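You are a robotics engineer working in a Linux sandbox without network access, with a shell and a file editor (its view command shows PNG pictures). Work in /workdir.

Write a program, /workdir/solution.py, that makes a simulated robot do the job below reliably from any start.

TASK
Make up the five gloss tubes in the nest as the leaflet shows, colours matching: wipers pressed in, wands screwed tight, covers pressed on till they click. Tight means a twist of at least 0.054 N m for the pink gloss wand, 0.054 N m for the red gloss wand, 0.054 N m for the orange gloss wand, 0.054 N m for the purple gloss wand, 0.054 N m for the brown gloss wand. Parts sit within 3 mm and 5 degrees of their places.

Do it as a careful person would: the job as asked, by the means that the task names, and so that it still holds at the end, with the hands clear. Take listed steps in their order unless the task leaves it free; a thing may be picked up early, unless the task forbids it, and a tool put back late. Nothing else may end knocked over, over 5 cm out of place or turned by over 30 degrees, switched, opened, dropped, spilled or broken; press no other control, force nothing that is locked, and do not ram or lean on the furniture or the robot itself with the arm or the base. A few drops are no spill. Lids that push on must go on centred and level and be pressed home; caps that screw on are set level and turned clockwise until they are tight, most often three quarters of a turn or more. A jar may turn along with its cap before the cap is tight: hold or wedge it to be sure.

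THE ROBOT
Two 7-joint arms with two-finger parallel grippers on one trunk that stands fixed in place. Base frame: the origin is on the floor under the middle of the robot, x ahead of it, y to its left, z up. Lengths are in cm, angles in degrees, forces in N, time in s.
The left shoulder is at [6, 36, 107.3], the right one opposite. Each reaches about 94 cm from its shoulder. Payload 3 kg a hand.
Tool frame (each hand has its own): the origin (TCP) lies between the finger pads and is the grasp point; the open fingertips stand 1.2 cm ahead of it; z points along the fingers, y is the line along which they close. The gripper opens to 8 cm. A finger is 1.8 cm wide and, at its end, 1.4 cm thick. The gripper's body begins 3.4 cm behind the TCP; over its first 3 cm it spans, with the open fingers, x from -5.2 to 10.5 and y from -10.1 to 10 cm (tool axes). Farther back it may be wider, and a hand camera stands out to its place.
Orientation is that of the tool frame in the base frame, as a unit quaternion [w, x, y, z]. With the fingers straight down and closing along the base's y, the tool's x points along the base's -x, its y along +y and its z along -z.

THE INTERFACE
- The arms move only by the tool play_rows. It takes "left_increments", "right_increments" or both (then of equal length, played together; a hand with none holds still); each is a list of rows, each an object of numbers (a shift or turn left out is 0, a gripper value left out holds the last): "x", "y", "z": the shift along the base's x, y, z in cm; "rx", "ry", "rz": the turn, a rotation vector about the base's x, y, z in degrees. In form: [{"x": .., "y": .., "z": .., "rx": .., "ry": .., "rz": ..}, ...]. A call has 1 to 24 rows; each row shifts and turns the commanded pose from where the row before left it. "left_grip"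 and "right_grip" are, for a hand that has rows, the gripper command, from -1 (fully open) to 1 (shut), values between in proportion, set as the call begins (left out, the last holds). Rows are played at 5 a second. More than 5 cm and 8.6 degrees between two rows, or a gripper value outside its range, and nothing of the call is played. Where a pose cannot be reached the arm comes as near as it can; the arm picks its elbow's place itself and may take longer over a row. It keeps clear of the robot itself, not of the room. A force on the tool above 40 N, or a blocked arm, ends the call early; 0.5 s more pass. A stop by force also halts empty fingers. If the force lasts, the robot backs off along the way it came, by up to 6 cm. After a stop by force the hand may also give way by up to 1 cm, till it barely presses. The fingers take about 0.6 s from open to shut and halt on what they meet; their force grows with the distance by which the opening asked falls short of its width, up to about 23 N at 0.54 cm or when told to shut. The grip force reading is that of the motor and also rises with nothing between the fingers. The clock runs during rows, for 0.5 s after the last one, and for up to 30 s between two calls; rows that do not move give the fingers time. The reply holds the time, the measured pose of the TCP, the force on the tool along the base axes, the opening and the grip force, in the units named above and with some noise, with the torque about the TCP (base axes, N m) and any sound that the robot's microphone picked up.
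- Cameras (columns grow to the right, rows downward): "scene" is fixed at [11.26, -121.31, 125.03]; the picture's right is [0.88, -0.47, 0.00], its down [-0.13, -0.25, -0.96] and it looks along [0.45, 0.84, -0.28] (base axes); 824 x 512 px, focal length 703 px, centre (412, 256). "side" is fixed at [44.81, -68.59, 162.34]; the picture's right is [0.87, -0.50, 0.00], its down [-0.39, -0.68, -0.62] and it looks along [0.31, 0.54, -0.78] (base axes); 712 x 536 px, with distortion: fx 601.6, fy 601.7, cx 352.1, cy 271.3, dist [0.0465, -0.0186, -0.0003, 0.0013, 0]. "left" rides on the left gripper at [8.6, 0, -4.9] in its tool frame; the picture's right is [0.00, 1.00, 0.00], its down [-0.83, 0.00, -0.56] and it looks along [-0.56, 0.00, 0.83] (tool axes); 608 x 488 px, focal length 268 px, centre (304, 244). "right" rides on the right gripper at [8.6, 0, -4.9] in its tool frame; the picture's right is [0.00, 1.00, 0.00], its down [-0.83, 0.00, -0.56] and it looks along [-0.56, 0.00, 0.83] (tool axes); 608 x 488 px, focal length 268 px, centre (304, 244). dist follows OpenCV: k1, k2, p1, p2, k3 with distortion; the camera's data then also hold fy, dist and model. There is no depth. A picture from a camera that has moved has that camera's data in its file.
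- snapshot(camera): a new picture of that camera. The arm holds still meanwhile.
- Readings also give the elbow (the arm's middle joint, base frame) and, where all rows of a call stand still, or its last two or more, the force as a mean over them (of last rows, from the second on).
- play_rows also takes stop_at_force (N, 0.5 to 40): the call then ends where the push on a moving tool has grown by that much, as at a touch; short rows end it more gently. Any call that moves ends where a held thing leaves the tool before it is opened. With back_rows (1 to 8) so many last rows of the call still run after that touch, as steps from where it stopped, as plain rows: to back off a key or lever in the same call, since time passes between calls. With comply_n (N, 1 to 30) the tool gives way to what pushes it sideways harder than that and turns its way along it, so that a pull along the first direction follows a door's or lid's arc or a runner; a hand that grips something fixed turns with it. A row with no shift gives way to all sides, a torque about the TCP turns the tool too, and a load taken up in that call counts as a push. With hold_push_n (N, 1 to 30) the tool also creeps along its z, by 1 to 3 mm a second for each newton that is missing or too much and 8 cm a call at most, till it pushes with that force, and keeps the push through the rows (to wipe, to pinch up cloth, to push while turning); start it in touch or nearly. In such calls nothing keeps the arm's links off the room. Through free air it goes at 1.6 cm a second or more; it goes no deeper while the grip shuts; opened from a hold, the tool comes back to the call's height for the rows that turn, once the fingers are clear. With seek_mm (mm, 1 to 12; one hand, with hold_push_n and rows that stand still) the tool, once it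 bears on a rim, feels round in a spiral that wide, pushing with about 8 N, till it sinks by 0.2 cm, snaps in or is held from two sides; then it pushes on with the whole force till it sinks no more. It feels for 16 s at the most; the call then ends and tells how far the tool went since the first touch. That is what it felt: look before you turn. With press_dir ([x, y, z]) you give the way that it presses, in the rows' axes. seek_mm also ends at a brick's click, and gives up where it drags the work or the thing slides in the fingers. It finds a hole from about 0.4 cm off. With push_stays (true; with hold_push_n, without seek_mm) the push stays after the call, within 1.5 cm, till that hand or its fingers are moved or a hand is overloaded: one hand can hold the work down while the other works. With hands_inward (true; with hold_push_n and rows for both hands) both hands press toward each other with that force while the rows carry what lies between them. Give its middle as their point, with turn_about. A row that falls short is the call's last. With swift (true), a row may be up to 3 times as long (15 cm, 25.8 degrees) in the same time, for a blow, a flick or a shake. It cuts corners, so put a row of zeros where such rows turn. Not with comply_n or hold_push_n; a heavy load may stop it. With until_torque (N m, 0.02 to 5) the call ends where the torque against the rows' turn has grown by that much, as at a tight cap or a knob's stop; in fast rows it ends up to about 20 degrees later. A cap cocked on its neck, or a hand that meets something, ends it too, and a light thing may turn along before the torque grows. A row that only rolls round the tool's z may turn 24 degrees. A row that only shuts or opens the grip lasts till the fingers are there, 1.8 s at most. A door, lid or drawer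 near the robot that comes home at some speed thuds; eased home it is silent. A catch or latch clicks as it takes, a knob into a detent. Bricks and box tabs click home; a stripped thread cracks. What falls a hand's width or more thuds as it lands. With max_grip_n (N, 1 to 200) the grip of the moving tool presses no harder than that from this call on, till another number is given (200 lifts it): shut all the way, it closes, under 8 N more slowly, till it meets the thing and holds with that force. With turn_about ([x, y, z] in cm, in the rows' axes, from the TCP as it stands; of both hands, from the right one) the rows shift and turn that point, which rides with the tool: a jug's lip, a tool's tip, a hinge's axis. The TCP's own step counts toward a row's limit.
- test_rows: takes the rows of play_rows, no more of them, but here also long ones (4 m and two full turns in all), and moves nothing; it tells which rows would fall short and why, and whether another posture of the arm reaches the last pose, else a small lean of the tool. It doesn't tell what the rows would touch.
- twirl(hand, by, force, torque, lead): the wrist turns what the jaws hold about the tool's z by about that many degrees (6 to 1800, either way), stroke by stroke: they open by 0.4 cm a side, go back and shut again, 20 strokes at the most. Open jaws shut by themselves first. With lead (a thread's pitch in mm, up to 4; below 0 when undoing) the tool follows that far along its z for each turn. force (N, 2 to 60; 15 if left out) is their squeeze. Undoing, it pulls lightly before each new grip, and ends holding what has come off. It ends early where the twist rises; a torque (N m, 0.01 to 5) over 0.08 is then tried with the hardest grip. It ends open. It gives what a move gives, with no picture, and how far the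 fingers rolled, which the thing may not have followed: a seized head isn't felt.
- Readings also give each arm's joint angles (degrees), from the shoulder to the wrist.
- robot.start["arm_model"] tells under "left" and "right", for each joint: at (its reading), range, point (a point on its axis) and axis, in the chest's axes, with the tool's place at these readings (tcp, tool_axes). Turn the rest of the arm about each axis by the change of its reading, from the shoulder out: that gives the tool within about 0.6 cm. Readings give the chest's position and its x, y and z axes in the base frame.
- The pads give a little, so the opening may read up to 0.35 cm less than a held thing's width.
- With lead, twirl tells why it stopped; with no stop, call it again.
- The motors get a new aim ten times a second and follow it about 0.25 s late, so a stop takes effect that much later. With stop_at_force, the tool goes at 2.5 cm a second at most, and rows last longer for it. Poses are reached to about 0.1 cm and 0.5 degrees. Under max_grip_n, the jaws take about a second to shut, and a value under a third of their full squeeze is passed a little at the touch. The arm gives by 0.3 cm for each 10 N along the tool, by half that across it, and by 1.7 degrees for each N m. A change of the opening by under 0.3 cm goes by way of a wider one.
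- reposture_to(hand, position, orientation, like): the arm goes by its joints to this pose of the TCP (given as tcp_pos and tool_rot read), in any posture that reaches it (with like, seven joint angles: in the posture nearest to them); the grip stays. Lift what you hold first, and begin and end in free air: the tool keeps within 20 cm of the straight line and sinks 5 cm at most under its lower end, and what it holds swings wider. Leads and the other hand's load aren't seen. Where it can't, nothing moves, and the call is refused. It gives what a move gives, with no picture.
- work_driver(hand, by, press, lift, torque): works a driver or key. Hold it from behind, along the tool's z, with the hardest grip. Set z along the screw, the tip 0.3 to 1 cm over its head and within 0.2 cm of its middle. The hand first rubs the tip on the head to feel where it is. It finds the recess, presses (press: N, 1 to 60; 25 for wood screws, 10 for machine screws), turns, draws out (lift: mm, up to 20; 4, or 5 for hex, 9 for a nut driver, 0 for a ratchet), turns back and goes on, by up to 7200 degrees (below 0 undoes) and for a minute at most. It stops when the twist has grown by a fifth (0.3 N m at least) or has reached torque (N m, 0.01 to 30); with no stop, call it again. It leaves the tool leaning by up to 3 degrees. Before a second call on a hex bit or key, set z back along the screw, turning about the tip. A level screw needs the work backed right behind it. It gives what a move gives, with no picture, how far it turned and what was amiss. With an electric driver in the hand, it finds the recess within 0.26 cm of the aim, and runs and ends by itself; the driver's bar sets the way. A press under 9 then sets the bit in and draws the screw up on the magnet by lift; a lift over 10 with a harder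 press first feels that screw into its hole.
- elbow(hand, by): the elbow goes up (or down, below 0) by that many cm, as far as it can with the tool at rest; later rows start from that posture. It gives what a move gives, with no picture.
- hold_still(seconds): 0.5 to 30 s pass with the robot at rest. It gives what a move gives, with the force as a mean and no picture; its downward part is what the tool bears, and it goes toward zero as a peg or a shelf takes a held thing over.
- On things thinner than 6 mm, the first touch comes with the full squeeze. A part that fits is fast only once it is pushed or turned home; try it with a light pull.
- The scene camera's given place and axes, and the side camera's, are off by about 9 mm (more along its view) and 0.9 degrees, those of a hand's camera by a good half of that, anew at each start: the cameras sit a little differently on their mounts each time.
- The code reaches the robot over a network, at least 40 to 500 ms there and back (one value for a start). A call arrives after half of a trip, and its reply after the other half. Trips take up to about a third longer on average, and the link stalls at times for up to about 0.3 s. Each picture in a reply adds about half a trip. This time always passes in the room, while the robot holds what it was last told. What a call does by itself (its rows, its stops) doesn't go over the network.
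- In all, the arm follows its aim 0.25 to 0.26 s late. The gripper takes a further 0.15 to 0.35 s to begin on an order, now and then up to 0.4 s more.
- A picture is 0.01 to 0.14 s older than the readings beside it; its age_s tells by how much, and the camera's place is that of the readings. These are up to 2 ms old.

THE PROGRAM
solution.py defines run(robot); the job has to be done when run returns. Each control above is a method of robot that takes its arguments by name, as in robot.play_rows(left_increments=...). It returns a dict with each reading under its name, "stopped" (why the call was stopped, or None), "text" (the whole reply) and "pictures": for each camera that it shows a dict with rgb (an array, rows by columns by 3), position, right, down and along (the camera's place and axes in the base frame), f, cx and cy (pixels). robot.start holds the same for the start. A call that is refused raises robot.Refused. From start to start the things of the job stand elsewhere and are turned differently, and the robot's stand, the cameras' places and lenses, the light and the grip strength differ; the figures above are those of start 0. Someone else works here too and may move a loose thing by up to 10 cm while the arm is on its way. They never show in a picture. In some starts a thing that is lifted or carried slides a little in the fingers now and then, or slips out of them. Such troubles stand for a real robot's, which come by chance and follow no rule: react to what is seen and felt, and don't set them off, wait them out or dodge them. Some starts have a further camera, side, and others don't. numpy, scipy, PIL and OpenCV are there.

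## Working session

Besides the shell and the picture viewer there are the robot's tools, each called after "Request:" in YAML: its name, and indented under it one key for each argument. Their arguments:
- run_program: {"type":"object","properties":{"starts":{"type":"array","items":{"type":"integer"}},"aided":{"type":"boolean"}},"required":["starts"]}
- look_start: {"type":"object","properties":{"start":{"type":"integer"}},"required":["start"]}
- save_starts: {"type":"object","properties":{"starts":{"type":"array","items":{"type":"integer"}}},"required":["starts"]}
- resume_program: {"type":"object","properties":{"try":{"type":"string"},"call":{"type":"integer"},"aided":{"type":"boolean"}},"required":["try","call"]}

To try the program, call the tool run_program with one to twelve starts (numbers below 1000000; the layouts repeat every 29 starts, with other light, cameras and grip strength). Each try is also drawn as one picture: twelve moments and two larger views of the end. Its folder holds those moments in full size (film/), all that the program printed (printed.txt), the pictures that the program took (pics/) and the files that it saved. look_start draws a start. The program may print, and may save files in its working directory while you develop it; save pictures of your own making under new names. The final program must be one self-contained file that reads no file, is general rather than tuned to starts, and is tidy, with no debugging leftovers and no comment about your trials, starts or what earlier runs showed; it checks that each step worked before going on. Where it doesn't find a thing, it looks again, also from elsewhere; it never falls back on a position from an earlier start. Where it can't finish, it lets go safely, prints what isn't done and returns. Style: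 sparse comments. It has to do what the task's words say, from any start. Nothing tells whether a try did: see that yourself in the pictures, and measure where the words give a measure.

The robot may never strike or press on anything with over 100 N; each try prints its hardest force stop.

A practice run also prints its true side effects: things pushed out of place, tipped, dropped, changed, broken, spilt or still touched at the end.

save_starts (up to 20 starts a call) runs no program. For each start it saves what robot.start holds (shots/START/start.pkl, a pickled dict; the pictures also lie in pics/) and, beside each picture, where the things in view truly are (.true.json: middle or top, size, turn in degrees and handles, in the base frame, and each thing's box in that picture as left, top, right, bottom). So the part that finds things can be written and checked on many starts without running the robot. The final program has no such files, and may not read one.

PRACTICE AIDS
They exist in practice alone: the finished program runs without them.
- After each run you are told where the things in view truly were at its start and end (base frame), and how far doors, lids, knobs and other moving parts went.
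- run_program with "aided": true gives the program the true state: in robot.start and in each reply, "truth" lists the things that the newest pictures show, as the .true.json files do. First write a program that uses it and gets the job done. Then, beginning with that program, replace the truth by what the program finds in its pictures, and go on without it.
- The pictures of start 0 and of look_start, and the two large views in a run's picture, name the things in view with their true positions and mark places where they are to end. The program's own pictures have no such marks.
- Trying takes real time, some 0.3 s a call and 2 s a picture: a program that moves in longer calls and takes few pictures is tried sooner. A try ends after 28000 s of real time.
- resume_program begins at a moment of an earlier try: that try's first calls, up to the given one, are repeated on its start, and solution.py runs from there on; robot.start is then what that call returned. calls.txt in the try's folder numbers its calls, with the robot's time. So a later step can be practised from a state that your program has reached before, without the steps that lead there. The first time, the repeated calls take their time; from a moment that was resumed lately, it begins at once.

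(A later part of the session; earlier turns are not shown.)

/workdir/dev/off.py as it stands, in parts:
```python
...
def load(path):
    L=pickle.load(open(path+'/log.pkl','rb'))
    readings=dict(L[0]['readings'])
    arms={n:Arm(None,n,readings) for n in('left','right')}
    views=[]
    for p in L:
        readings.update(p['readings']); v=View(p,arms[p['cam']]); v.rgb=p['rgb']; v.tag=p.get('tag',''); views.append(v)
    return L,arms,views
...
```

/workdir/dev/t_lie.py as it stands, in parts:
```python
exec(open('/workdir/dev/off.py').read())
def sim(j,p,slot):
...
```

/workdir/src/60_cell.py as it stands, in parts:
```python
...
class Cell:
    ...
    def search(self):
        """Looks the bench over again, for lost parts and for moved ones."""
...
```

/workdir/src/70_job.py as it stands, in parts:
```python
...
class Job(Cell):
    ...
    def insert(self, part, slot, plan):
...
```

View /workdir/runs/037_start238/film.png

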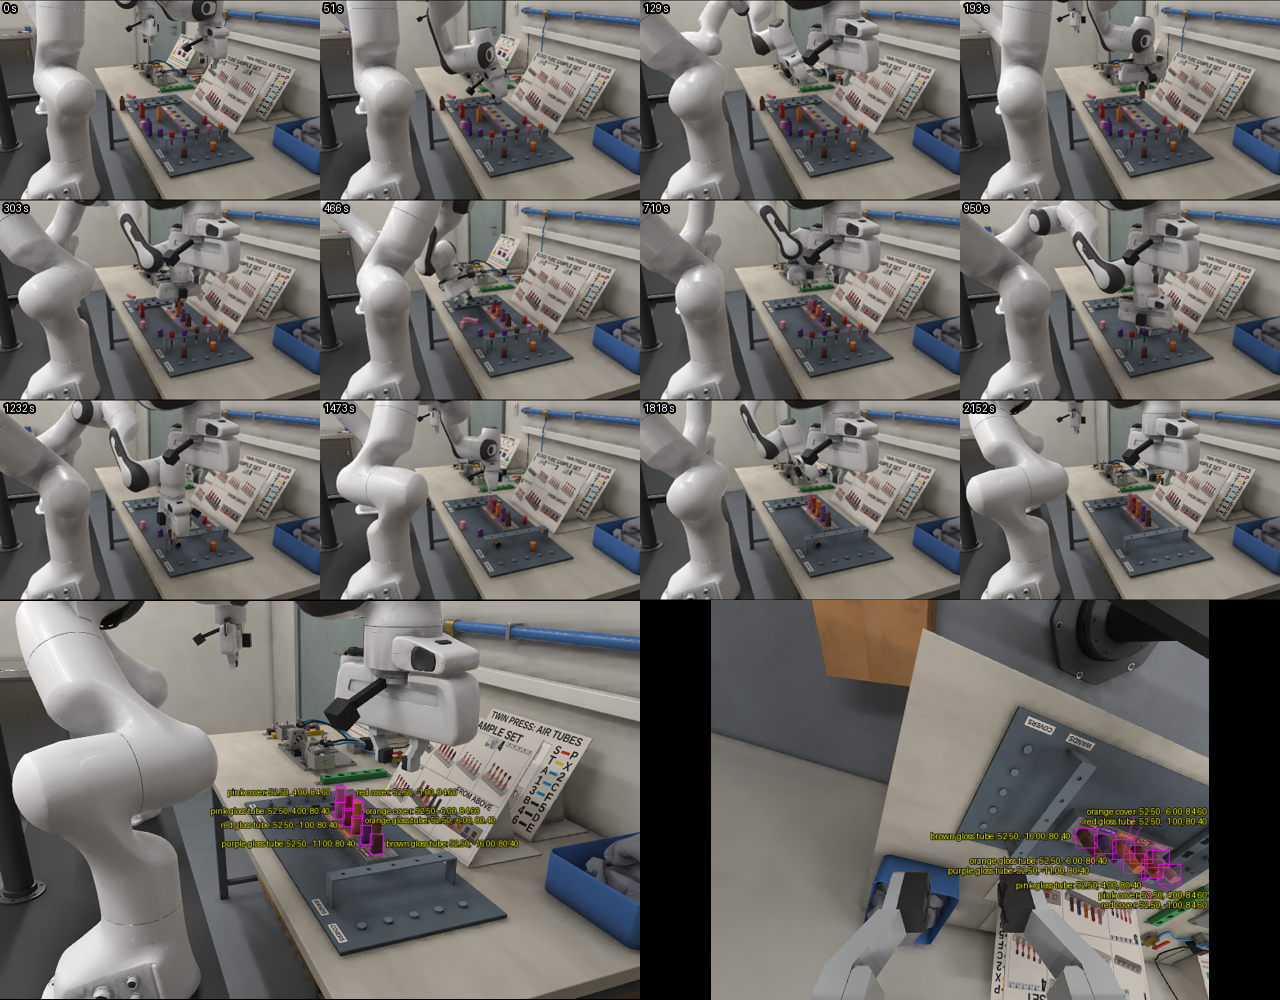

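```bash
cd /workdir; cat > dev/endpics.py <<'E'
import glob,json,sys,re,cv2,numpy as np
def pics(run):
    F=sorted(glob.glob(f'/workdir/runs/{run}/pics/*.json'),key=lambda f:int(re.search(r'/(\d+)_\w+\.json',f)[1]))
    return [(int(re.search(r'/(\d+)_\w+\.json',f)[1]),f[:-5]+'.png',json.load(open(f))) for f in F]
def proj(c,p):
    d=np.subtract(p,c['position']); z=d@c['along']; return np.array([d@c['right']/z*c['f']+c['cx'],d@c['down']/z*c['f']+c['cy']]),z
if __name__=='__main__':
    ims=[]
    for r in sorted(glob.glob(f'/workdir/runs/{sys.argv[1]}_*')):
        r=r.split('/')[-1]; P=pics(r)[-16:]
        n,f,c=P[int(sys.argv[2])]; im=cv2.imread(f)[slice(*eval(sys.argv[3])),slice(*eval(sys.argv[4]))].copy()
        cv2.putText(im,r[9:],(5,20),0,.7,(0,255,255),2); ims.append(im)
    k=int(sys.argv[5]); ims+=[0*ims[0]]*(-len(ims)%k)
    cv2.imwrite('/workdir/view/end.png',np.vstack([np.hstack(ims[i:i+k]) for i in range(0,len(ims),k)]))
E
python dev/endpics.py 037 -5 0,300 0,400 4
python - <<'E'
import sys; sys.path.insert(0,'/workdir/dev')
from endpics import *
import pickle
T={int(l.split()[0]):float(l.split()[1]) for l in open('/workdir/runs/037_start238/calls.txt') if l[0].isdigit()}
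L=pickle.load(open('/workdir/runs/036_start151/log.pkl','rb')); p=[q for q in L[-1]['parts'] if q[0]=='brown cover'][0][1][0]+(0,0,1.7); print(p)
ims=[]
for n,f,c in pics('037_start238'):
    if 850<T.get(n,0)<1300:
        (u,v),z=proj(c,p)
        if z>0 and 20<u<590 and 20<v<470:
            R=70; u,v=np.clip((u,v),R,(608-R,488-R)).astype(int); im=cv2.resize(cv2.imread(f)[v-R:v+R,u-R:u+R],(200,200)); cv2.putText(im,f'{n} {T[n]:.0f}s',(3,15),0,.5,(0,255,255),1); ims.append(im)
ims=ims[:24]; ims+=[0*ims[0]]*(-len(ims)%8)
cv2.imwrite('/workdir/view/w.png',np.vstack([np.hstack(ims[i:i+8]) for i in range(0,len(ims),8)]))
E
```

```text
[ 43.29310609 -32.32092441  77.55919727]
```

View /workdir/view/w.png

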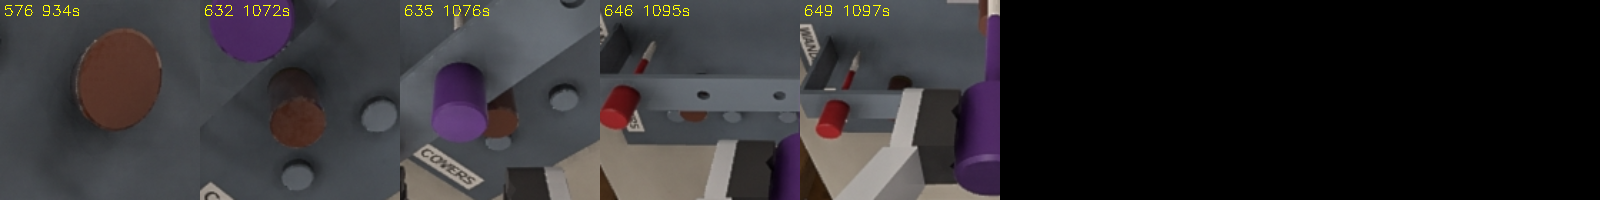

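View /workdir/view/end.png

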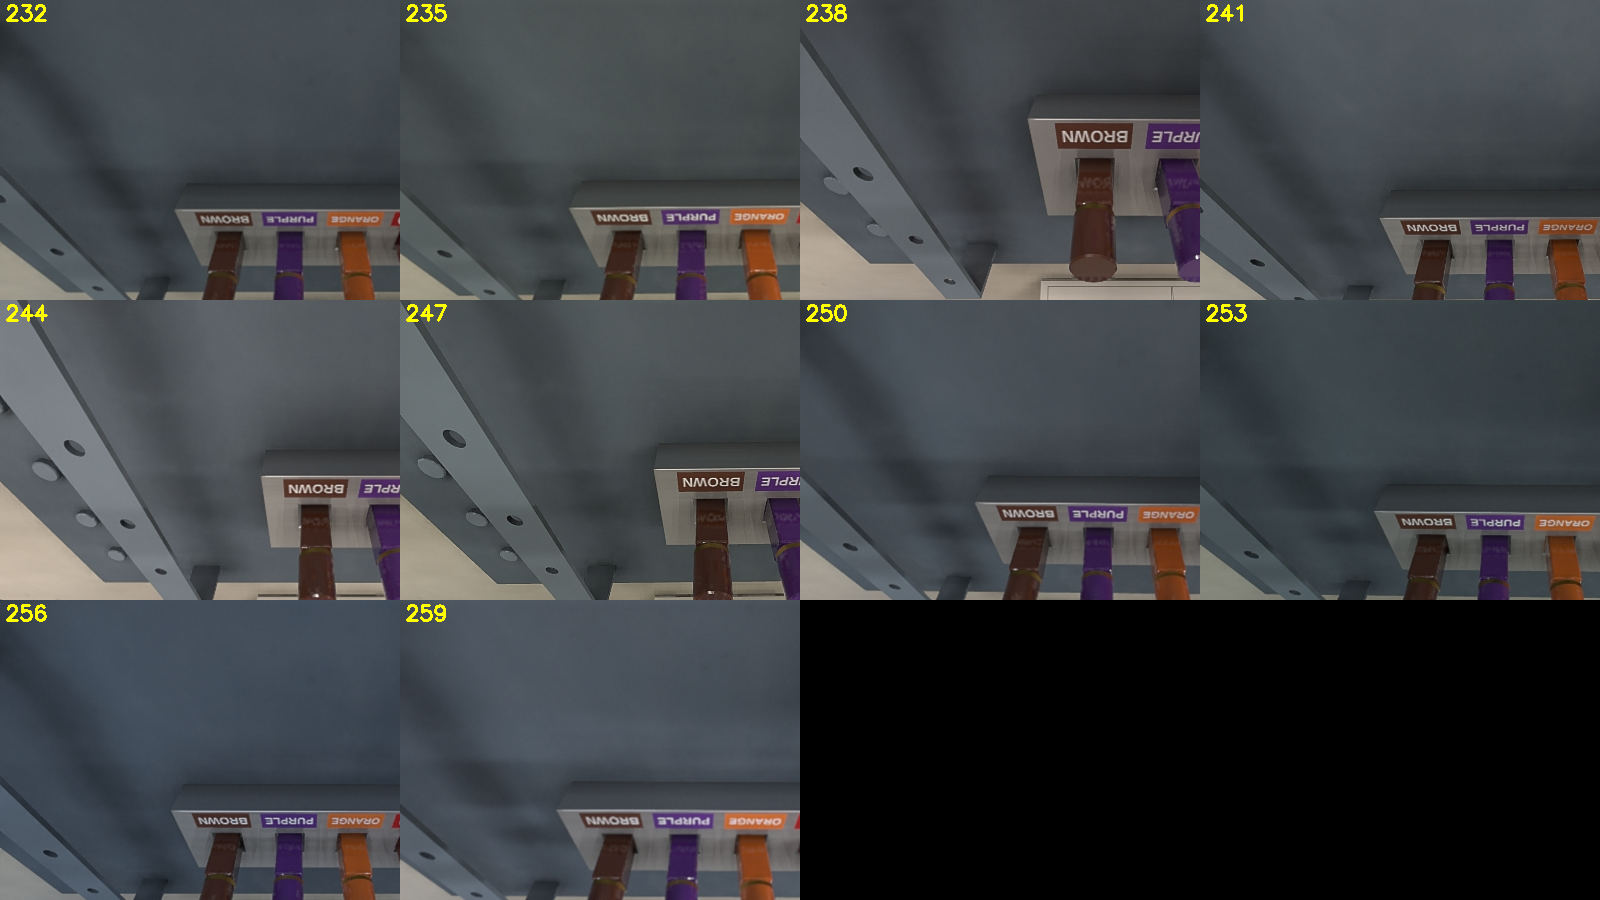

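```bash
cd /workdir; python - <<'E'
import sys; sys.path.insert(0,'/workdir/dev')
from endpics import *
T={int(l.split()[0]):float(l.split()[1]) for l in open('/workdir/runs/037_start238/calls.txt') if l[0].isdigit()}
P=pics('037_start238'); print([(n,T.get(n)) for n,f,c in P if 640<n<830], P[-1][0])
print([l.strip() for l in open('/workdir/runs/037_start238/calls.txt') if 'snap' in l and 640<int(l.split()[0])<800])
ims=[]
for n,f,c in P:
    if 650<n<790: im=cv2.resize(cv2.imread(f),(456,366)); cv2.putText(im,f'{n} {T[n]:.0f}s',(3,15),0,.5,(0,255,255),1); ims.append(im)
ims=ims[:7]
for f in ('07_950s','08_1232s'):
    im=cv2.imread(f'/workdir/runs/037_start238/film/{f}.png'); h,w=im.shape[:2]; ims.append(cv2.resize(im[int(.55*h):int(.9*h),int(.42*w):int(.42*w+.35*h*456/366)],(456,366),interpolation=cv2.INTER_CUBIC))
ims+=[0*ims[0]]*(-len(ims)%3)
cv2.imwrite('/workdir/view/w.png',np.vstack([np.hstack(ims[i:i+3]) for i in range(0,len(ims),3)]))
E
```

```text
[(646, 1094.7), (649, 1096.7), (686, 1195.7), (689, 1200.5), (699, 1216.1), (702, 1222.3), (757, 1360.0), (760, 1364.1), (771, 1379.7), (774, 1383.2), (816, 1493.8), (819, 1497.7), (829, 1506.4)] 1348
['647 1094.8 s snapshot', '650 1096.7 s snapshot', '703 1222.3 s snapshot', '706 1224.4 s snapshot', '716 1241.9 s snapshot', '719 1243.8 s snapshot', '760 1364.1 s snapshot', '763 1366.0 s snapshot', '773 1383.1 s snapshot', '776 1385.0 s snapshot']
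```

View /workdir/view/w.png

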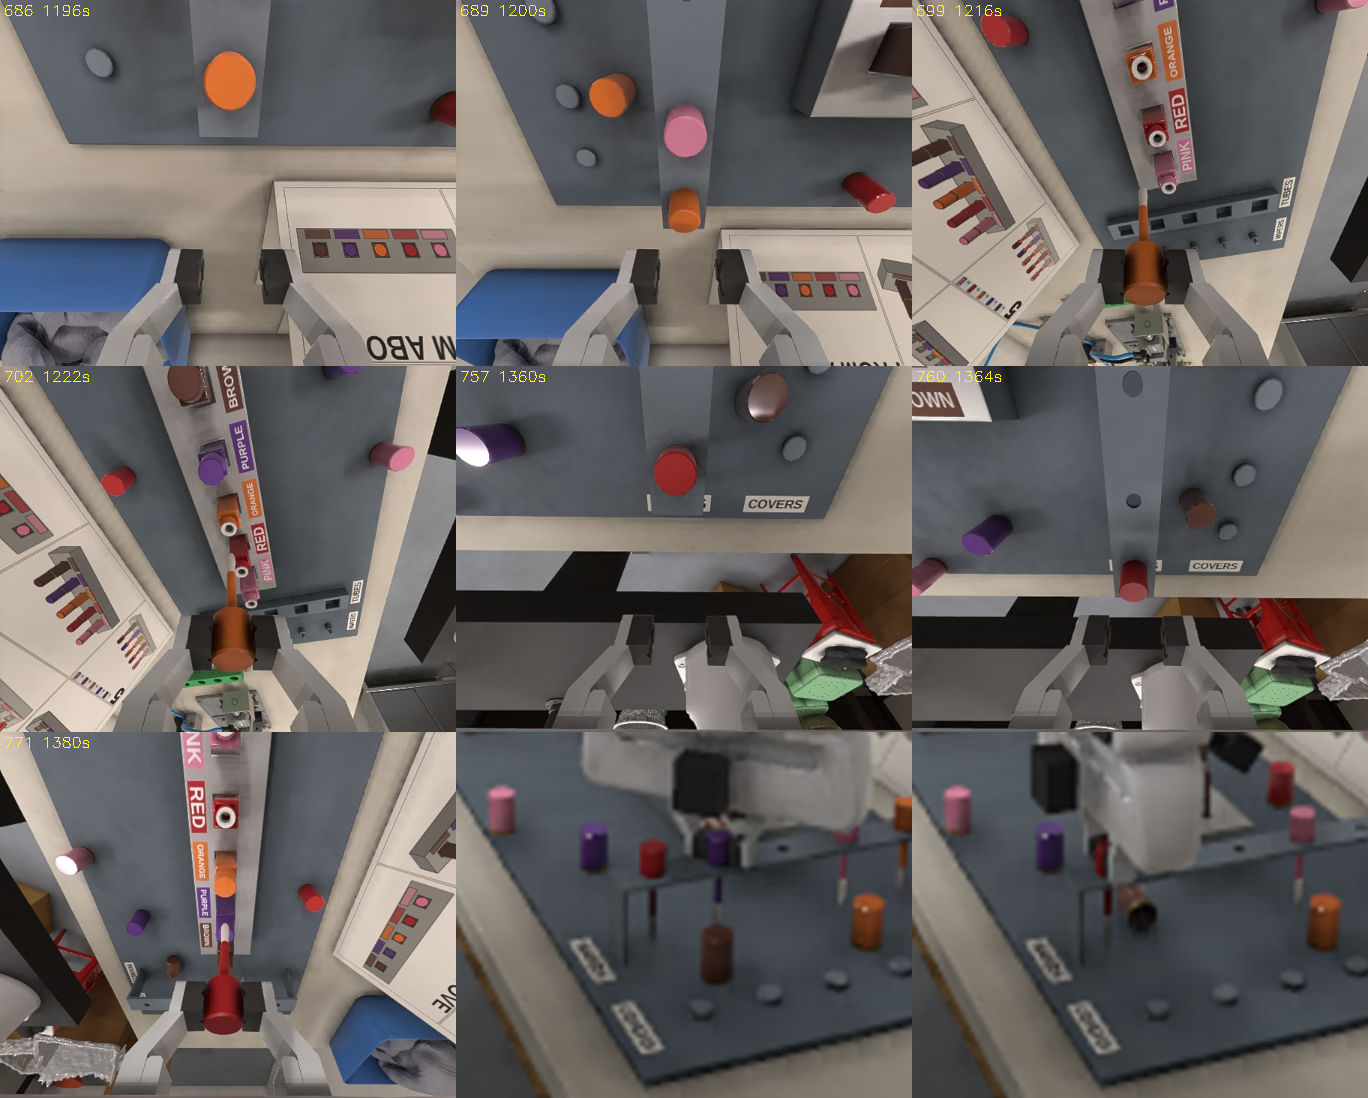

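```bash
cd /workdir; python dev/endpics.py 037 -5 90,380 160,608 3
```

```text
(no output)
```

View /workdir/view/end.png

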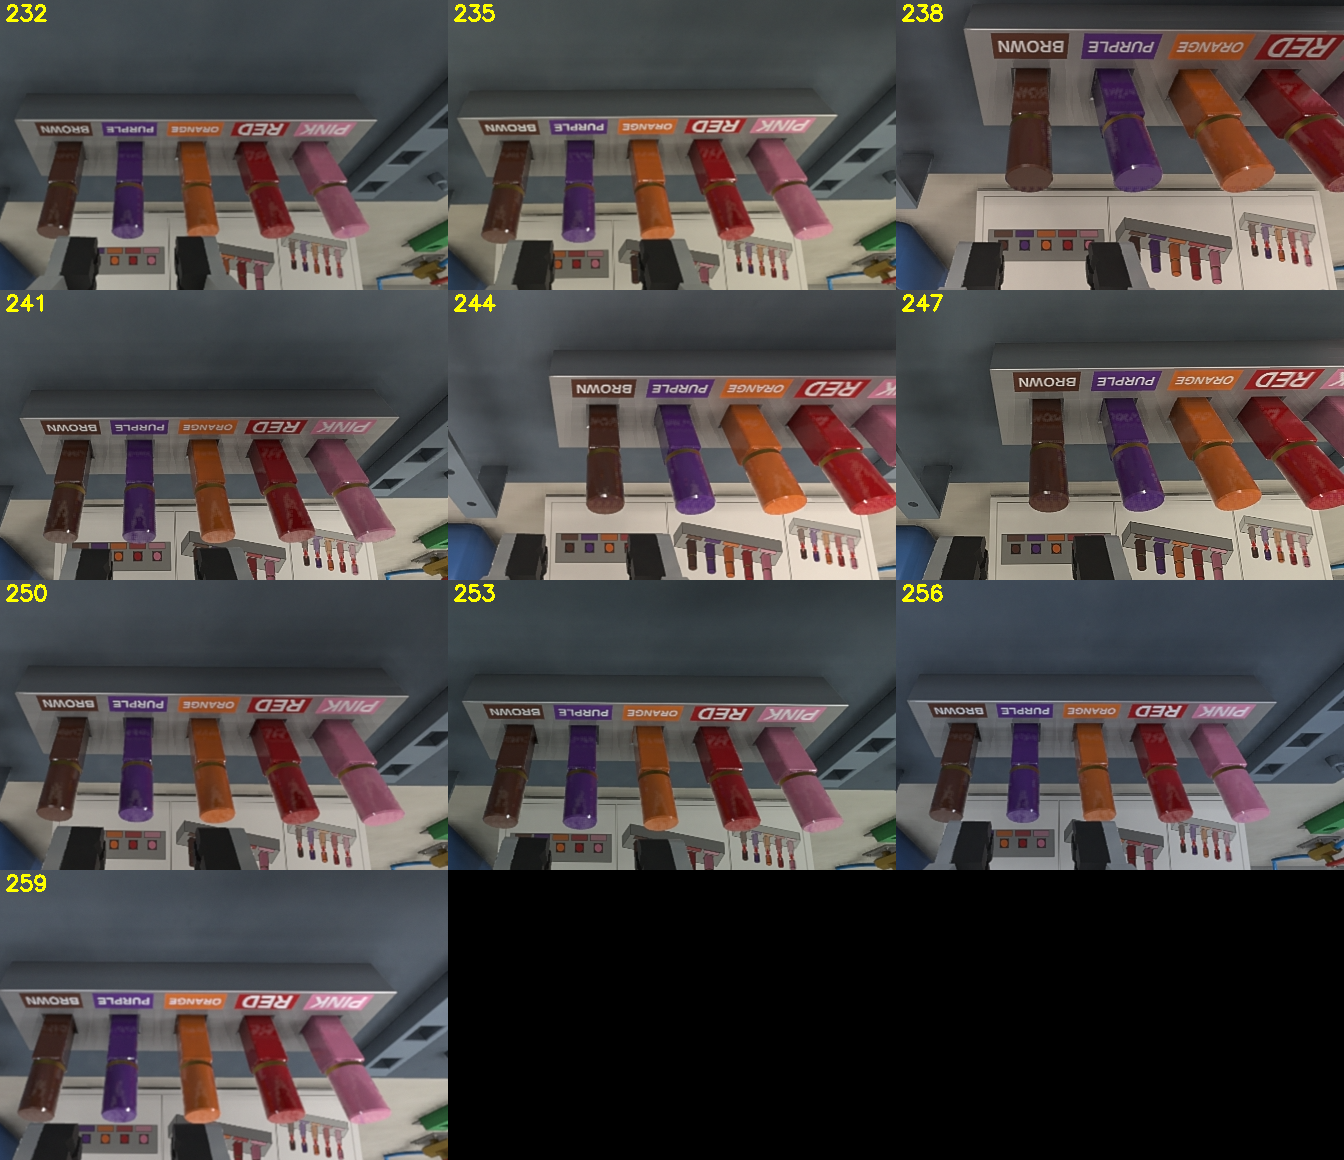

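Request:
run_program:
  starts: [262,265,268,271,274,277,280,283,286,289]

```text
start 262: the program ran to its end; ended at 1622 s after 901 calls; force stops 0; side effects: none; picture: runs/038_start262/film.png
truly, at the start (base frame, cm): pink gloss tube middle [74.3, -10.6, 79.6], turned -67.0 degrees; red gloss tube middle [74.9, 15.3, 79.6], turned 99.0 degrees; orange gloss tube middle [46.8, 2.2, 79.6], turned -141.0 degrees; purple gloss tube middle [56.4, 19.6, 79.6], turned -74.0 degrees; brown gloss tube middle [50.4, 10.4, 79.6], turned 18.0 degrees; wiper middle [50.5, 23.5, 77.7], turned 90.0 degrees; pink gloss wand middle [65.5, -27.5, 80.2], turned 90.0 degrees; pink cover middle [52.3, -36.9, 77.6], turned -38.0 degrees; wiper middle [55.5, 23.5, 77.7], turned 90.0 degrees; red gloss wand middle [50.5, -27.5, 80.2], turned 90.0 degrees; red cover middle [55.0, -44.0, 76.7], turned 52.0 degrees; wiper middle [60.5, 23.5, 77.7], turned 90.0 degrees; orange gloss wand middle [70.5, -27.5, 80.2], turned 90.0 degrees; orange cover middle [63.1, -46.7, 76.7], turned 19.0 degrees; wiper middle [65.5, 23.5, 77.7], turned 90.0 degrees; purple gloss wand middle [55.5, -27.5, 80.2], turned 90.0 degrees
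truly, at the end (base frame, cm): pink gloss tube middle [62.6, 4.0, 80.4], turned 0.0 degrees; red gloss tube middle [62.5, -1.0, 80.4], turned -1.0 degrees; orange gloss tube middle [62.5, -6.0, 80.4], turned 180.0 degrees; purple gloss tube middle [62.5, -11.0, 80.4], turned -90.0 degrees; brown gloss tube middle [62.5, -16.0, 80.4], turned 0.0 degrees; wiper middle [62.5, -16.0, 83.7], turned 45.0 degrees; pink gloss wand middle [62.6, 4.0, 81.2], turned 105.0 degrees; pink cover middle [62.6, 4.0, 84.6], turned -24.0 degrees; red gloss wand middle [62.5, -1.0, 81.2], turned 170.0 degrees; red cover middle [62.5, -1.0, 84.6], turned 54.0 degrees; wiper middle [62.5, -6.0, 83.7], turned 85.0 degrees; orange gloss wand middle [62.5, -6.0, 81.2], turned 165.0 degrees; orange cover middle [62.5, -6.0, 84.6], turned 63.0 degrees; wiper middle [62.5, -1.0, 83.7], turned 91.0 degrees; purple gloss wand middle [62.5, -11.0, 81.2], turned 120.0 degrees; purple cover middle [62.5, -11.0, 84.6], turned -28.0 degrees
All five tubes are made up.

start 265: the program ran to its end; ended at 1697 s after 970 calls; force stops 0; side effects: none; picture: runs/038_start265/film.png
truly, at the start (base frame, cm): pink gloss tube middle [51.9, -16.1, 79.6], turned 131.0 degrees; red gloss tube middle [48.9, -6.8, 79.6], turned -88.0 degrees; orange gloss tube middle [45.1, 12.7, 79.6], turned -99.0 degrees; purple gloss tube middle [52.6, 31.9, 78.7], turned -110.0 degrees; brown gloss tube middle [56.5, -11.0, 79.6], turned -167.0 degrees; wiper middle [50.5, 23.5, 77.7], turned 90.0 degrees; pink gloss wand middle [65.5, -27.5, 80.2], turned 90.0 degrees; pink cover middle [69.7, -8.3, 77.6], turned -10.0 degrees; wiper middle [55.5, 23.5, 77.7], turned 90.0 degrees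; red gloss wand middle [50.5, -27.5, 80.2], turned 90.0 degrees; red cover middle [61.9, -45.0, 76.7], turned 115.0 degrees; wiper middle [60.5, 23.5, 77.7], turned 90.0 degrees; orange gloss wand middle [70.5, -27.5, 80.2], turned 90.0 degrees; orange cover middle [77.7, -36.2, 76.7], turned 99.0 degrees; wiper middle [65.5, 23.5, 77.7], turned 90.0 degrees; purple gloss wand middle [55.5, -27.5, 80.2], turned 90.0 degrees
truly, at the end (base frame, cm): pink gloss tube middle [62.5, 4.0, 80.4], turned -180.0 degrees; red gloss tube middle [62.5, -1.0, 80.4], turned -1.0 degrees; orange gloss tube middle [62.5, -6.0, 80.4], turned -90.0 degrees; purple gloss tube middle [62.5, -11.0, 80.4], turned 179.0 degrees; brown gloss tube middle [62.5, -16.0, 80.4], turned -92.0 degrees; wiper middle [62.5, -16.0, 83.7], turned 44.0 degrees; pink gloss wand middle [62.5, 4.0, 81.2], turned 105.0 degrees; pink cover middle [62.5, 4.0, 84.6], turned -99.0 degrees; wiper middle [62.5, -11.0, 83.7], turned 63.0 degrees; red gloss wand middle [62.5, -1.0, 81.2], turned 164.0 degrees; red cover middle [62.5, -1.0, 84.6], turned 146.0 degrees; wiper middle [62.5, -6.0, 83.7], turned 88.0 degrees; orange cover middle [62.5, -6.0, 84.6], turned 175.0 degrees; wiper middle [62.5, -1.0, 83.7], turned 92.0 degrees; purple gloss wand middle [62.5, -11.0, 81.2], turned 120.0 degrees; purple cover middle [62.5, -11.0, 84.6], turned 29.0 degrees
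red tube: it slipped out of the fingers
All five tubes are made up.

start 268: the program ran to its end; ended at 1705 s after 973 calls; force stops 0; side effects: none; picture: runs/038_start268/film.png
truly, at the start (base frame, cm): pink gloss tube middle [35.6, -14.1, 79.6], turned 47.0 degrees; red gloss tube middle [48.0, 9.5, 79.6], turned 62.0 degrees; orange gloss tube middle [35.4, 6.9, 79.6], turned -109.0 degrees; purple gloss tube middle [65.8, -14.7, 79.6], turned 54.0 degrees; brown gloss tube middle [42.8, 23.2, 78.7], turned 62.0 degrees; wiper middle [40.5, 13.5, 77.7], turned 90.0 degrees; pink gloss wand middle [55.5, -37.5, 80.2], turned 90.0 degrees; pink cover middle [66.1, -49.9, 77.6], turned -13.0 degrees; wiper middle [45.5, 13.5, 77.7], turned 90.0 degrees; red gloss wand middle [40.5, -37.5, 80.2], turned 90.0 degrees; red cover middle [48.0, -55.0, 76.7], turned 25.0 degrees; wiper middle [50.5, 13.5, 77.7], turned 90.0 degrees; orange gloss wand middle [60.5, -37.5, 80.2], turned 90.0 degrees; orange cover middle [41.0, -31.0, 77.6], turned 43.0 degrees; wiper middle [55.5, 13.5, 77.7], turned 90.0 degrees; purple gloss wand middle [45.5, -37.5, 80.2], turned 90.0 degrees
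truly, at the end (base frame, cm): pink gloss tube middle [52.5, -6.0, 80.4], turned 90.0 degrees; red gloss tube middle [52.5, -11.0, 80.4], turned 90.0 degrees; orange gloss tube middle [52.6, -16.0, 80.4], turned -91.0 degrees; purple gloss tube middle [52.5, -21.0, 80.4], turned 180.0 degrees; brown gloss tube middle [52.5, -26.0, 80.4], turned 90.0 degrees; wiper middle [52.5, -6.0, 83.7], turned 89.0 degrees; pink gloss wand middle [52.5, -6.0, 81.2], turned 120.0 degrees; pink cover middle [52.5, -6.0, 84.6], turned -13.0 degrees; wiper middle [52.6, -16.0, 83.7], turned 94.0 degrees; red gloss wand middle [52.5, -11.0, 81.2], turned 166.0 degrees; red cover middle [52.5, -11.0, 84.6], turned 56.0 degrees; wiper middle [52.5, -21.0, 83.7], turned 50.0 degrees; orange gloss wand middle [52.6, -16.0, 81.2], turned 164.0 degrees; orange cover middle [52.6, -16.0, 84.6], turned 45.0 degrees; wiper middle [52.5, -26.0, 83.7], turned 45.0 degrees; purple gloss wand middle [52.5, -21.0, 81.2], turned 105.0 degrees
All five tubes are made up.

start 271: the program ran to its end; ended at 1829 s after 1016 calls; force stops 0; side effects: none; picture: runs/038_start271/film.png
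truly, at the start (base frame, cm): pink gloss tube middle [60.4, 40.6, 78.7], turned -8.0 degrees; red gloss tube middle [66.6, 44.4, 76.0], turned -89.0 degrees; orange gloss tube middle [43.0, 23.8, 78.7], turned 87.0 degrees; purple gloss tube middle [49.8, 9.9, 79.6], turned -121.0 degrees; brown gloss tube middle [43.4, 7.2, 78.7], turned -177.0 degrees; wiper middle [50.5, 33.5, 77.7], turned 90.0 degrees; pink gloss wand middle [65.5, -17.5, 80.2], turned 90.0 degrees; pink cover middle [71.6, -39.3, 76.7], turned 117.0 degrees; wiper middle [55.5, 33.5, 77.7], turned 90.0 degrees; red gloss wand middle [50.5, -17.5, 80.2], turned 90.0 degrees; red cover middle [75.2, 3.1, 77.6], turned -168.0 degrees; wiper middle [60.5, 33.5, 77.7], turned 90.0 degrees; orange gloss wand middle [70.5, -17.5, 80.2], turned 90.0 degrees; orange cover middle [72.6, -35.1, 76.7], turned -171.0 degrees; wiper middle [65.5, 33.5, 77.7], turned 90.0 degrees; purple gloss wand middle [55.5, -17.5, 80.2], turned 90.0 degrees
truly, at the end (base frame, cm): pink gloss tube middle [62.5, 14.1, 80.4], turned -90.0 degrees; red gloss tube middle [62.5, 9.0, 80.4], turned 0.0 degrees; orange gloss tube middle [62.5, 4.0, 80.4], turned 90.0 degrees; purple gloss tube middle [62.5, -1.0, 80.4], turned -90.0 degrees; brown gloss tube middle [62.5, -5.9, 80.4], turned 90.0 degrees; wiper middle [62.5, -5.9, 83.7], turned 89.0 degrees; pink gloss wand middle [62.5, 14.1, 81.2], turned 124.0 degrees; pink cover middle [62.5, 14.1, 84.6], turned 162.0 degrees; wiper middle [62.5, -1.0, 83.7], turned 90.0 degrees; red gloss wand middle [62.5, 9.0, 81.2], turned -180.0 degrees; red cover middle [62.5, 9.0, 84.6], turned 148.0 degrees; wiper middle [62.5, 4.0, 83.7], turned 89.0 degrees; orange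 gloss wand middle [62.5, 4.0, 81.2], turned 165.0 degrees; orange cover middle [62.5, 4.0, 84.6], turned -156.0 degrees; wiper middle [62.5, 9.0, 83.7], turned 87.0 degrees; purple gloss wand middle [62.5, -1.0, 81.2], turned 120.0 degrees
red tube: no hand can get at it
All five tubes are made up.

start 274: the program ran to its end; ended at 1801 s after 951 calls; force stops 0; side effects: none; picture: runs/038_start274/film.png
truly, at the start (base frame, cm): pink gloss tube middle [37.8, 7.5, 79.6], turned -68.0 degrees; red gloss tube middle [56.4, 12.4, 79.6], turned 21.0 degrees; orange gloss tube middle [62.4, -9.3, 79.6], turned 42.0 degrees; purple gloss tube middle [37.3, 2.0, 79.6], turned 178.0 degrees; brown gloss tube middle [52.4, 10.0, 79.6], turned 172.0 degrees; wiper middle [40.5, 23.5, 77.7], turned 90.0 degrees; pink gloss wand middle [55.5, -27.5, 80.2], turned 90.0 degrees; pink cover middle [41.3, -18.1, 77.6], turned -53.0 degrees; wiper middle [45.5, 23.5, 77.7], turned 90.0 degrees; red gloss wand middle [40.5, -27.5, 80.2], turned 90.0 degrees; red cover middle [36.8, -24.6, 77.6], turned 88.0 degrees; wiper middle [50.5, 23.5, 77.7], turned 90.0 degrees; orange gloss wand middle [60.5, -27.5, 80.2], turned 90.0 degrees; orange cover middle [44.7, -6.3, 77.6], turned 67.0 degrees; wiper middle [55.5, 23.5, 77.7], turned 90.0 degrees; purple gloss wand middle [45.5, -27.5, 80.2], turned 90.0 degrees
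truly, at the end (base frame, cm): pink gloss tube middle [52.5, 4.0, 80.4], turned -90.0 degrees; red gloss tube middle [52.4, -1.0, 80.4], turned -1.0 degrees; orange gloss tube middle [52.5, -6.0, 80.4], turned 90.0 degrees; purple gloss tube middle [52.4, -11.0, 80.4], turned 179.0 degrees; brown gloss tube middle [52.4, -16.0, 80.4], turned 180.0 degrees; wiper middle [52.5, -6.0, 83.7], turned 90.0 degrees; pink gloss wand middle [52.5, 4.0, 81.2], turned 120.0 degrees; pink cover middle [52.5, 4.0, 84.6], turned -29.0 degrees; wiper middle [52.4, -11.0, 83.7], turned 91.0 degrees; red gloss wand middle [52.4, -1.0, 81.2], turned 179.0 degrees; red cover middle [52.4, -1.0, 84.6], turned 73.0 degrees; wiper middle [52.4, -16.0, 83.7], turned 94.0 degrees; orange gloss wand middle [52.5, -6.0, 81.2], turned 165.0 degrees; orange cover middle [52.5, -6.0, 84.6], turned 145.0 degrees; wiper middle [52.4, -1.0, 83.7], turned 84.0 degrees; purple gloss wand middle [52.4, -11.0, 81.2], turned 134.0 degrees
All five tubes are made up.

start 277: the program ran to its end; ended at 1685 s after 905 calls; force stops 0; side effects: none; picture: runs/038_start277/film.png
truly, at the start (base frame, cm): pink gloss tube middle [48.5, 28.7, 79.6], turned 103.0 degrees; red gloss tube middle [37.1, 12.9, 78.7], turned -53.0 degrees; orange gloss tube middle [64.0, 21.6, 79.6], turned -15.0 degrees; purple gloss tube middle [65.2, -5.9, 79.6], turned 26.0 degrees; brown gloss tube middle [59.7, 38.5, 79.6], turned 156.0 degrees; wiper middle [45.5, 33.5, 77.7], turned 90.0 degrees; pink gloss wand middle [60.5, -17.5, 80.2], turned 90.0 degrees; pink cover middle [60.5, -28.8, 77.6], turned -175.0 degrees; wiper middle [50.5, 33.5, 77.7], turned 90.0 degrees; red gloss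 wand middle [45.5, -17.5, 80.2], turned 90.0 degrees; red cover middle [79.6, -27.4, 76.7], turned 79.0 degrees; wiper middle [55.5, 33.5, 77.7], turned 90.0 degrees; orange gloss wand middle [65.5, -17.5, 80.2], turned 90.0 degrees; orange cover middle [60.4, -21.9, 77.6], turned -85.0 degrees; wiper middle [60.5, 33.5, 77.7], turned 90.0 degrees; purple gloss wand middle [50.5, -17.5, 80.2], turned 90.0 degrees
truly, at the end (base frame, cm): pink gloss tube middle [57.5, 14.0, 80.4], turned 90.0 degrees; red gloss tube middle [57.5, 9.0, 80.4], turned -90.0 degrees; orange gloss tube middle [57.5, 4.0, 80.4], turned -1.0 degrees; purple gloss tube middle [57.5, -1.0, 80.4], turned 89.0 degrees; brown gloss tube middle [57.5, -6.0, 80.4], turned 90.0 degrees; pink gloss wand middle [57.5, 14.0, 81.2], turned 120.0 degrees; pink cover middle [57.5, 14.0, 84.6], turned -162.0 degrees; wiper middle [57.5, -6.0, 83.7], turned 90.0 degrees; red gloss wand middle [57.5, 9.0, 81.2], turned -180.0 degrees; red cover middle [57.5, 9.0, 84.6], turned 138.0 degrees; wiper middle [57.5, -1.0, 83.7], turned 90.0 degrees; orange gloss wand middle [57.5, 4.0, 81.2], turned 179.0 degrees; orange cover middle [57.5, 4.0, 84.6], turned -83.0 degrees; wiper middle [57.5, 4.0, 83.7], turned 86.0 degrees; purple gloss wand middle [57.5, -1.0, 81.2], turned 119.0 degrees; purple cover middle [57.5, -1.0, 84.6], turned 105.0 degrees
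All five tubes are made up.

start 280: the program ran to its end; ended at 1952 s after 945 calls; force stops 0; side effects: none; picture: runs/038_start280/film.png
truly, at the start (base frame, cm): pink gloss tube middle [50.7, 9.0, 79.6], turned 94.0 degrees; red gloss tube middle [50.3, -10.4, 79.6], turned -6.0 degrees; orange gloss tube middle [44.8, 5.0, 79.6], turned 53.0 degrees; purple gloss tube middle [40.3, -4.2, 79.6], turned 52.0 degrees; brown gloss tube middle [43.9, 0.4, 79.6], turned 110.0 degrees; wiper middle [45.5, 28.5, 77.7], turned 90.0 degrees; pink gloss wand middle [60.5, -22.5, 80.2], turned 90.0 degrees; pink cover middle [40.6, -9.8, 77.6], turned 138.0 degrees; wiper middle [50.5, 28.5, 77.7], turned 90.0 degrees; red gloss wand middle [45.5, -22.5, 80.2], turned 90.0 degrees; red cover middle [64.9, -2.7, 77.6], turned 83.0 degrees; wiper middle [55.5, 28.5, 77.7], turned 90.0 degrees; orange gloss wand middle [65.5, -22.5, 80.2], turned 90.0 degrees; orange cover middle [57.0, -17.5, 77.6], turned 60.0 degrees; wiper middle [60.5, 28.5, 77.7], turned 90.0 degrees; purple gloss wand middle [50.5, -22.5, 80.2], turned 90.0 degrees
truly, at the end (base frame, cm): pink gloss tube middle [57.5, 9.0, 80.4], turned -180.0 degrees; red gloss tube middle [57.5, 4.0, 80.4], turned 90.0 degrees; orange gloss tube middle [57.5, -1.0, 80.4], turned 90.0 degrees; purple gloss tube middle [57.5, -6.0, 80.4], turned 89.0 degrees; brown gloss tube middle [57.5, -11.0, 80.4], turned 90.0 degrees; wiper middle [57.5, 9.0, 83.7], turned 91.0 degrees; pink gloss wand middle [57.5, 9.0, 81.2], turned 124.0 degrees; pink cover middle [57.5, 9.0, 84.6], turned 168.0 degrees; wiper middle [57.5, -11.0, 83.7], turned 91.0 degrees; red gloss wand middle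 [57.5, 4.0, 81.2], turned -161.0 degrees; red cover middle [57.5, 4.0, 84.6], turned 8.0 degrees; wiper middle [57.5, -6.0, 83.7], turned 88.0 degrees; orange gloss wand middle [57.5, -1.0, 81.2], turned 165.0 degrees; orange cover middle [57.5, -1.0, 84.6], turned 45.0 degrees; wiper middle [57.5, -1.0, 83.7], turned 90.0 degrees; purple gloss wand middle [57.5, -6.0, 81.2], turned 119.0 degrees
All five tubes are made up.

start 283: the program ran to its end; ended at 1857 s after 929 calls; force stops 0; side effects: none; picture: runs/038_start283/film.png
truly, at the start (base frame, cm): pink gloss tube middle [62.6, 32.5, 79.6], turned -78.0 degrees; red gloss tube middle [52.4, 7.4, 79.6], turned 91.0 degrees; orange gloss tube middle [44.8, -9.4, 79.6], turned 8.0 degrees; purple gloss tube middle [49.3, 15.8, 79.6], turned -50.0 degrees; brown gloss tube middle [75.2, 8.2, 79.6], turned 25.0 degrees; wiper middle [50.5, 28.5, 77.7], turned 90.0 degrees; pink gloss wand middle [65.5, -22.5, 80.2], turned 90.0 degrees; pink cover middle [55.7, -17.7, 77.6], turned -38.0 degrees; wiper middle [55.5, 28.5, 77.7], turned 90.0 degrees; red gloss wand middle [50.5, -22.5, 80.2], turned 90.0 degrees; red cover middle [42.6, -32.7, 76.7], turned 73.0 degrees; wiper middle [60.5, 28.5, 77.7], turned 90.0 degrees; orange gloss wand middle [70.5, -22.5, 80.2], turned 90.0 degrees; orange cover middle [46.3, -4.6, 77.6], turned -164.0 degrees; wiper middle [65.5, 28.5, 77.7], turned 90.0 degrees; purple gloss wand middle [55.5, -22.5, 80.2], turned 90.0 degrees
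truly, at the end (base frame, cm): pink gloss tube middle [62.5, 9.0, 80.4], turned -90.0 degrees; red gloss tube middle [62.5, 4.0, 80.4], turned 90.0 degrees; orange gloss tube middle [62.5, -1.0, 80.4], turned 0.0 degrees; purple gloss tube middle [62.5, -6.0, 80.4], turned -91.0 degrees; brown gloss tube middle [62.4, -11.0, 80.4], turned -90.0 degrees; wiper middle [62.4, -11.0, 83.7], turned 90.0 degrees; pink gloss wand middle [62.5, 9.0, 81.2], turned 120.0 degrees; pink cover middle [62.5, 9.0, 84.6], turned -25.0 degrees; wiper middle [62.5, -6.0, 83.7], turned 89.0 degrees; red gloss wand middle [62.5, 4.0, 81.2], turned 165.0 degrees; red cover middle [62.5, 4.0, 84.6], turned 149.0 degrees; wiper middle [62.5, -1.0, 83.7], turned 90.0 degrees; orange gloss wand middle [62.5, -1.0, 81.2], turned 171.0 degrees; orange cover middle [62.5, -1.0, 84.6], turned -150.0 degrees; wiper middle [62.5, 4.0, 83.7], turned 91.0 degrees; purple gloss wand middle [62.5, -6.0, 81.2], turned 119.0 degrees
All five tubes are made up.

start 286: the program ran to its end; ended at 2076 s after 918 calls; force stops 0; side effects: none; picture: runs/038_start286/film.png
truly, at the start (base frame, cm): pink gloss tube middle [63.6, -15.9, 79.6], turned -33.0 degrees; red gloss tube middle [56.9, 5.4, 79.6], turned -95.0 degrees; orange gloss tube middle [49.0, -11.3, 79.6], turned 36.0 degrees; purple gloss tube middle [40.9, -5.4, 79.6], turned -76.0 degrees; brown gloss tube middle [46.2, -2.1, 79.6], turned 1.0 degrees; wiper middle [45.5, 18.5, 77.7], turned 90.0 degrees; pink gloss wand middle [60.5, -32.5, 80.2], turned 90.0 degrees; pink cover middle [67.8, -42.2, 77.6], turned 105.0 degrees; wiper middle [50.5, 18.5, 77.7], turned 90.0 degrees; red gloss wand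 middle [45.5, -32.5, 80.2], turned 90.0 degrees; red cover middle [40.9, -18.9, 77.6], turned 4.0 degrees; wiper middle [55.5, 18.5, 77.7], turned 90.0 degrees; orange gloss wand middle [65.5, -32.5, 80.2], turned 90.0 degrees; orange cover middle [37.8, -29.8, 76.1], turned -90.0 degrees; wiper middle [60.5, 18.5, 77.7], turned 90.0 degrees; purple gloss wand middle [50.5, -32.5, 80.2], turned 90.0 degrees
truly, at the end (base frame, cm): pink gloss tube middle [57.5, -1.0, 80.4], turned -91.0 degrees; red gloss tube middle [57.5, -6.0, 80.4], turned -90.0 degrees; orange gloss tube middle [57.5, -11.0, 80.4], turned 0.0 degrees; purple gloss tube middle [57.5, -16.0, 80.4], turned -90.0 degrees; brown gloss tube middle [57.5, -21.0, 80.4], turned -1.0 degrees; wiper middle [57.5, -16.0, 83.7], turned 88.0 degrees; pink gloss wand middle [57.5, -1.0, 81.2], turned 119.0 degrees; pink cover middle [57.5, -1.0, 84.6], turned -149.0 degrees; wiper middle [57.5, -11.0, 83.7], turned 89.0 degrees; red gloss wand middle [57.5, -6.0, 81.2], turned 165.0 degrees; red cover middle [57.5, -6.0, 84.6], turned 17.0 degrees; wiper middle [57.5, -21.0, 83.7], turned 44.0 degrees; orange gloss wand middle [57.5, -11.0, 81.2], turned 165.0 degrees; orange cover middle [57.5, -11.0, 84.6], turned 15.0 degrees; wiper middle [57.5, -6.0, 83.7], turned 87.0 degrees; purple gloss wand middle [57.5, -16.0, 81.2], turned 105.0 degrees
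All five tubes are made up.

start 289: the program ran to its end; ended at 1887 s after 966 calls; force stops 0; side effects: none; picture: runs/038_start289/film.png
truly, at the start (base frame, cm): pink gloss tube middle [52.1, 20.1, 79.6], turned -177.0 degrees; red gloss tube middle [65.3, 7.2, 79.6], turned -151.0 degrees; orange gloss tube middle [56.7, 27.0, 79.6], turned 152.0 degrees; purple gloss tube middle [48.6, 28.6, 79.6], turned 160.0 degrees; brown gloss tube middle [35.7, -7.6, 79.6], turned 12.0 degrees; wiper middle [40.5, 23.5, 77.7], turned 90.0 degrees; pink gloss wand middle [55.5, -27.5, 80.2], turned 90.0 degrees; pink cover middle [32.8, -30.8, 76.1], turned -90.0 degrees; wiper middle [45.5, 23.5, 77.7], turned 90.0 degrees; red gloss wand middle [40.5, -27.5, 80.2], turned 90.0 degrees; red cover middle [46.2, -5.7, 77.6], turned -46.0 degrees; wiper middle [50.5, 23.5, 77.7], turned 90.0 degrees; orange gloss wand middle [60.5, -27.5, 80.2], turned 90.0 degrees; orange cover middle [34.5, -43.7, 76.7], turned 177.0 degrees; wiper middle [55.5, 23.5, 77.7], turned 90.0 degrees; purple gloss wand middle [45.5, -27.5, 80.2], turned 90.0 degrees
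truly, at the end (base frame, cm): pink gloss tube middle [52.6, 4.0, 80.4], turned 179.0 degrees; red gloss tube middle [52.6, -1.0, 80.4], turned -90.0 degrees; orange gloss tube middle [52.5, -6.0, 80.4], turned 179.0 degrees; purple gloss tube middle [52.5, -11.0, 80.4], turned 89.0 degrees; brown gloss tube middle [52.5, -16.0, 80.4], turned -1.0 degrees; wiper middle [52.5, -6.0, 83.7], turned 91.0 degrees; pink gloss wand middle [52.6, 4.0, 81.2], turned 119.0 degrees; pink cover middle [52.6, 4.0, 84.6], turned -59.0 degrees; wiper middle [52.5, -11.0, 83.7], turned 89.0 degrees; red gloss wand middle [52.6, -1.0, 81.2], turned -180.0 degrees; red cover middle [52.6, -1.0, 84.6], turned 29.0 degrees; wiper middle [52.5, -16.0, 83.7], turned 89.0 degrees; orange gloss wand middle [52.5, -6.0, 81.2], turned 164.0 degrees; orange cover middle [52.5, -6.0, 84.6], turned -62.0 degrees; wiper middle [52.6, -1.0, 83.7], turned 89.0 degrees; purple gloss wand middle [52.5, -11.0, 81.2], turned 134.0 degrees
All five tubes are made up.
```

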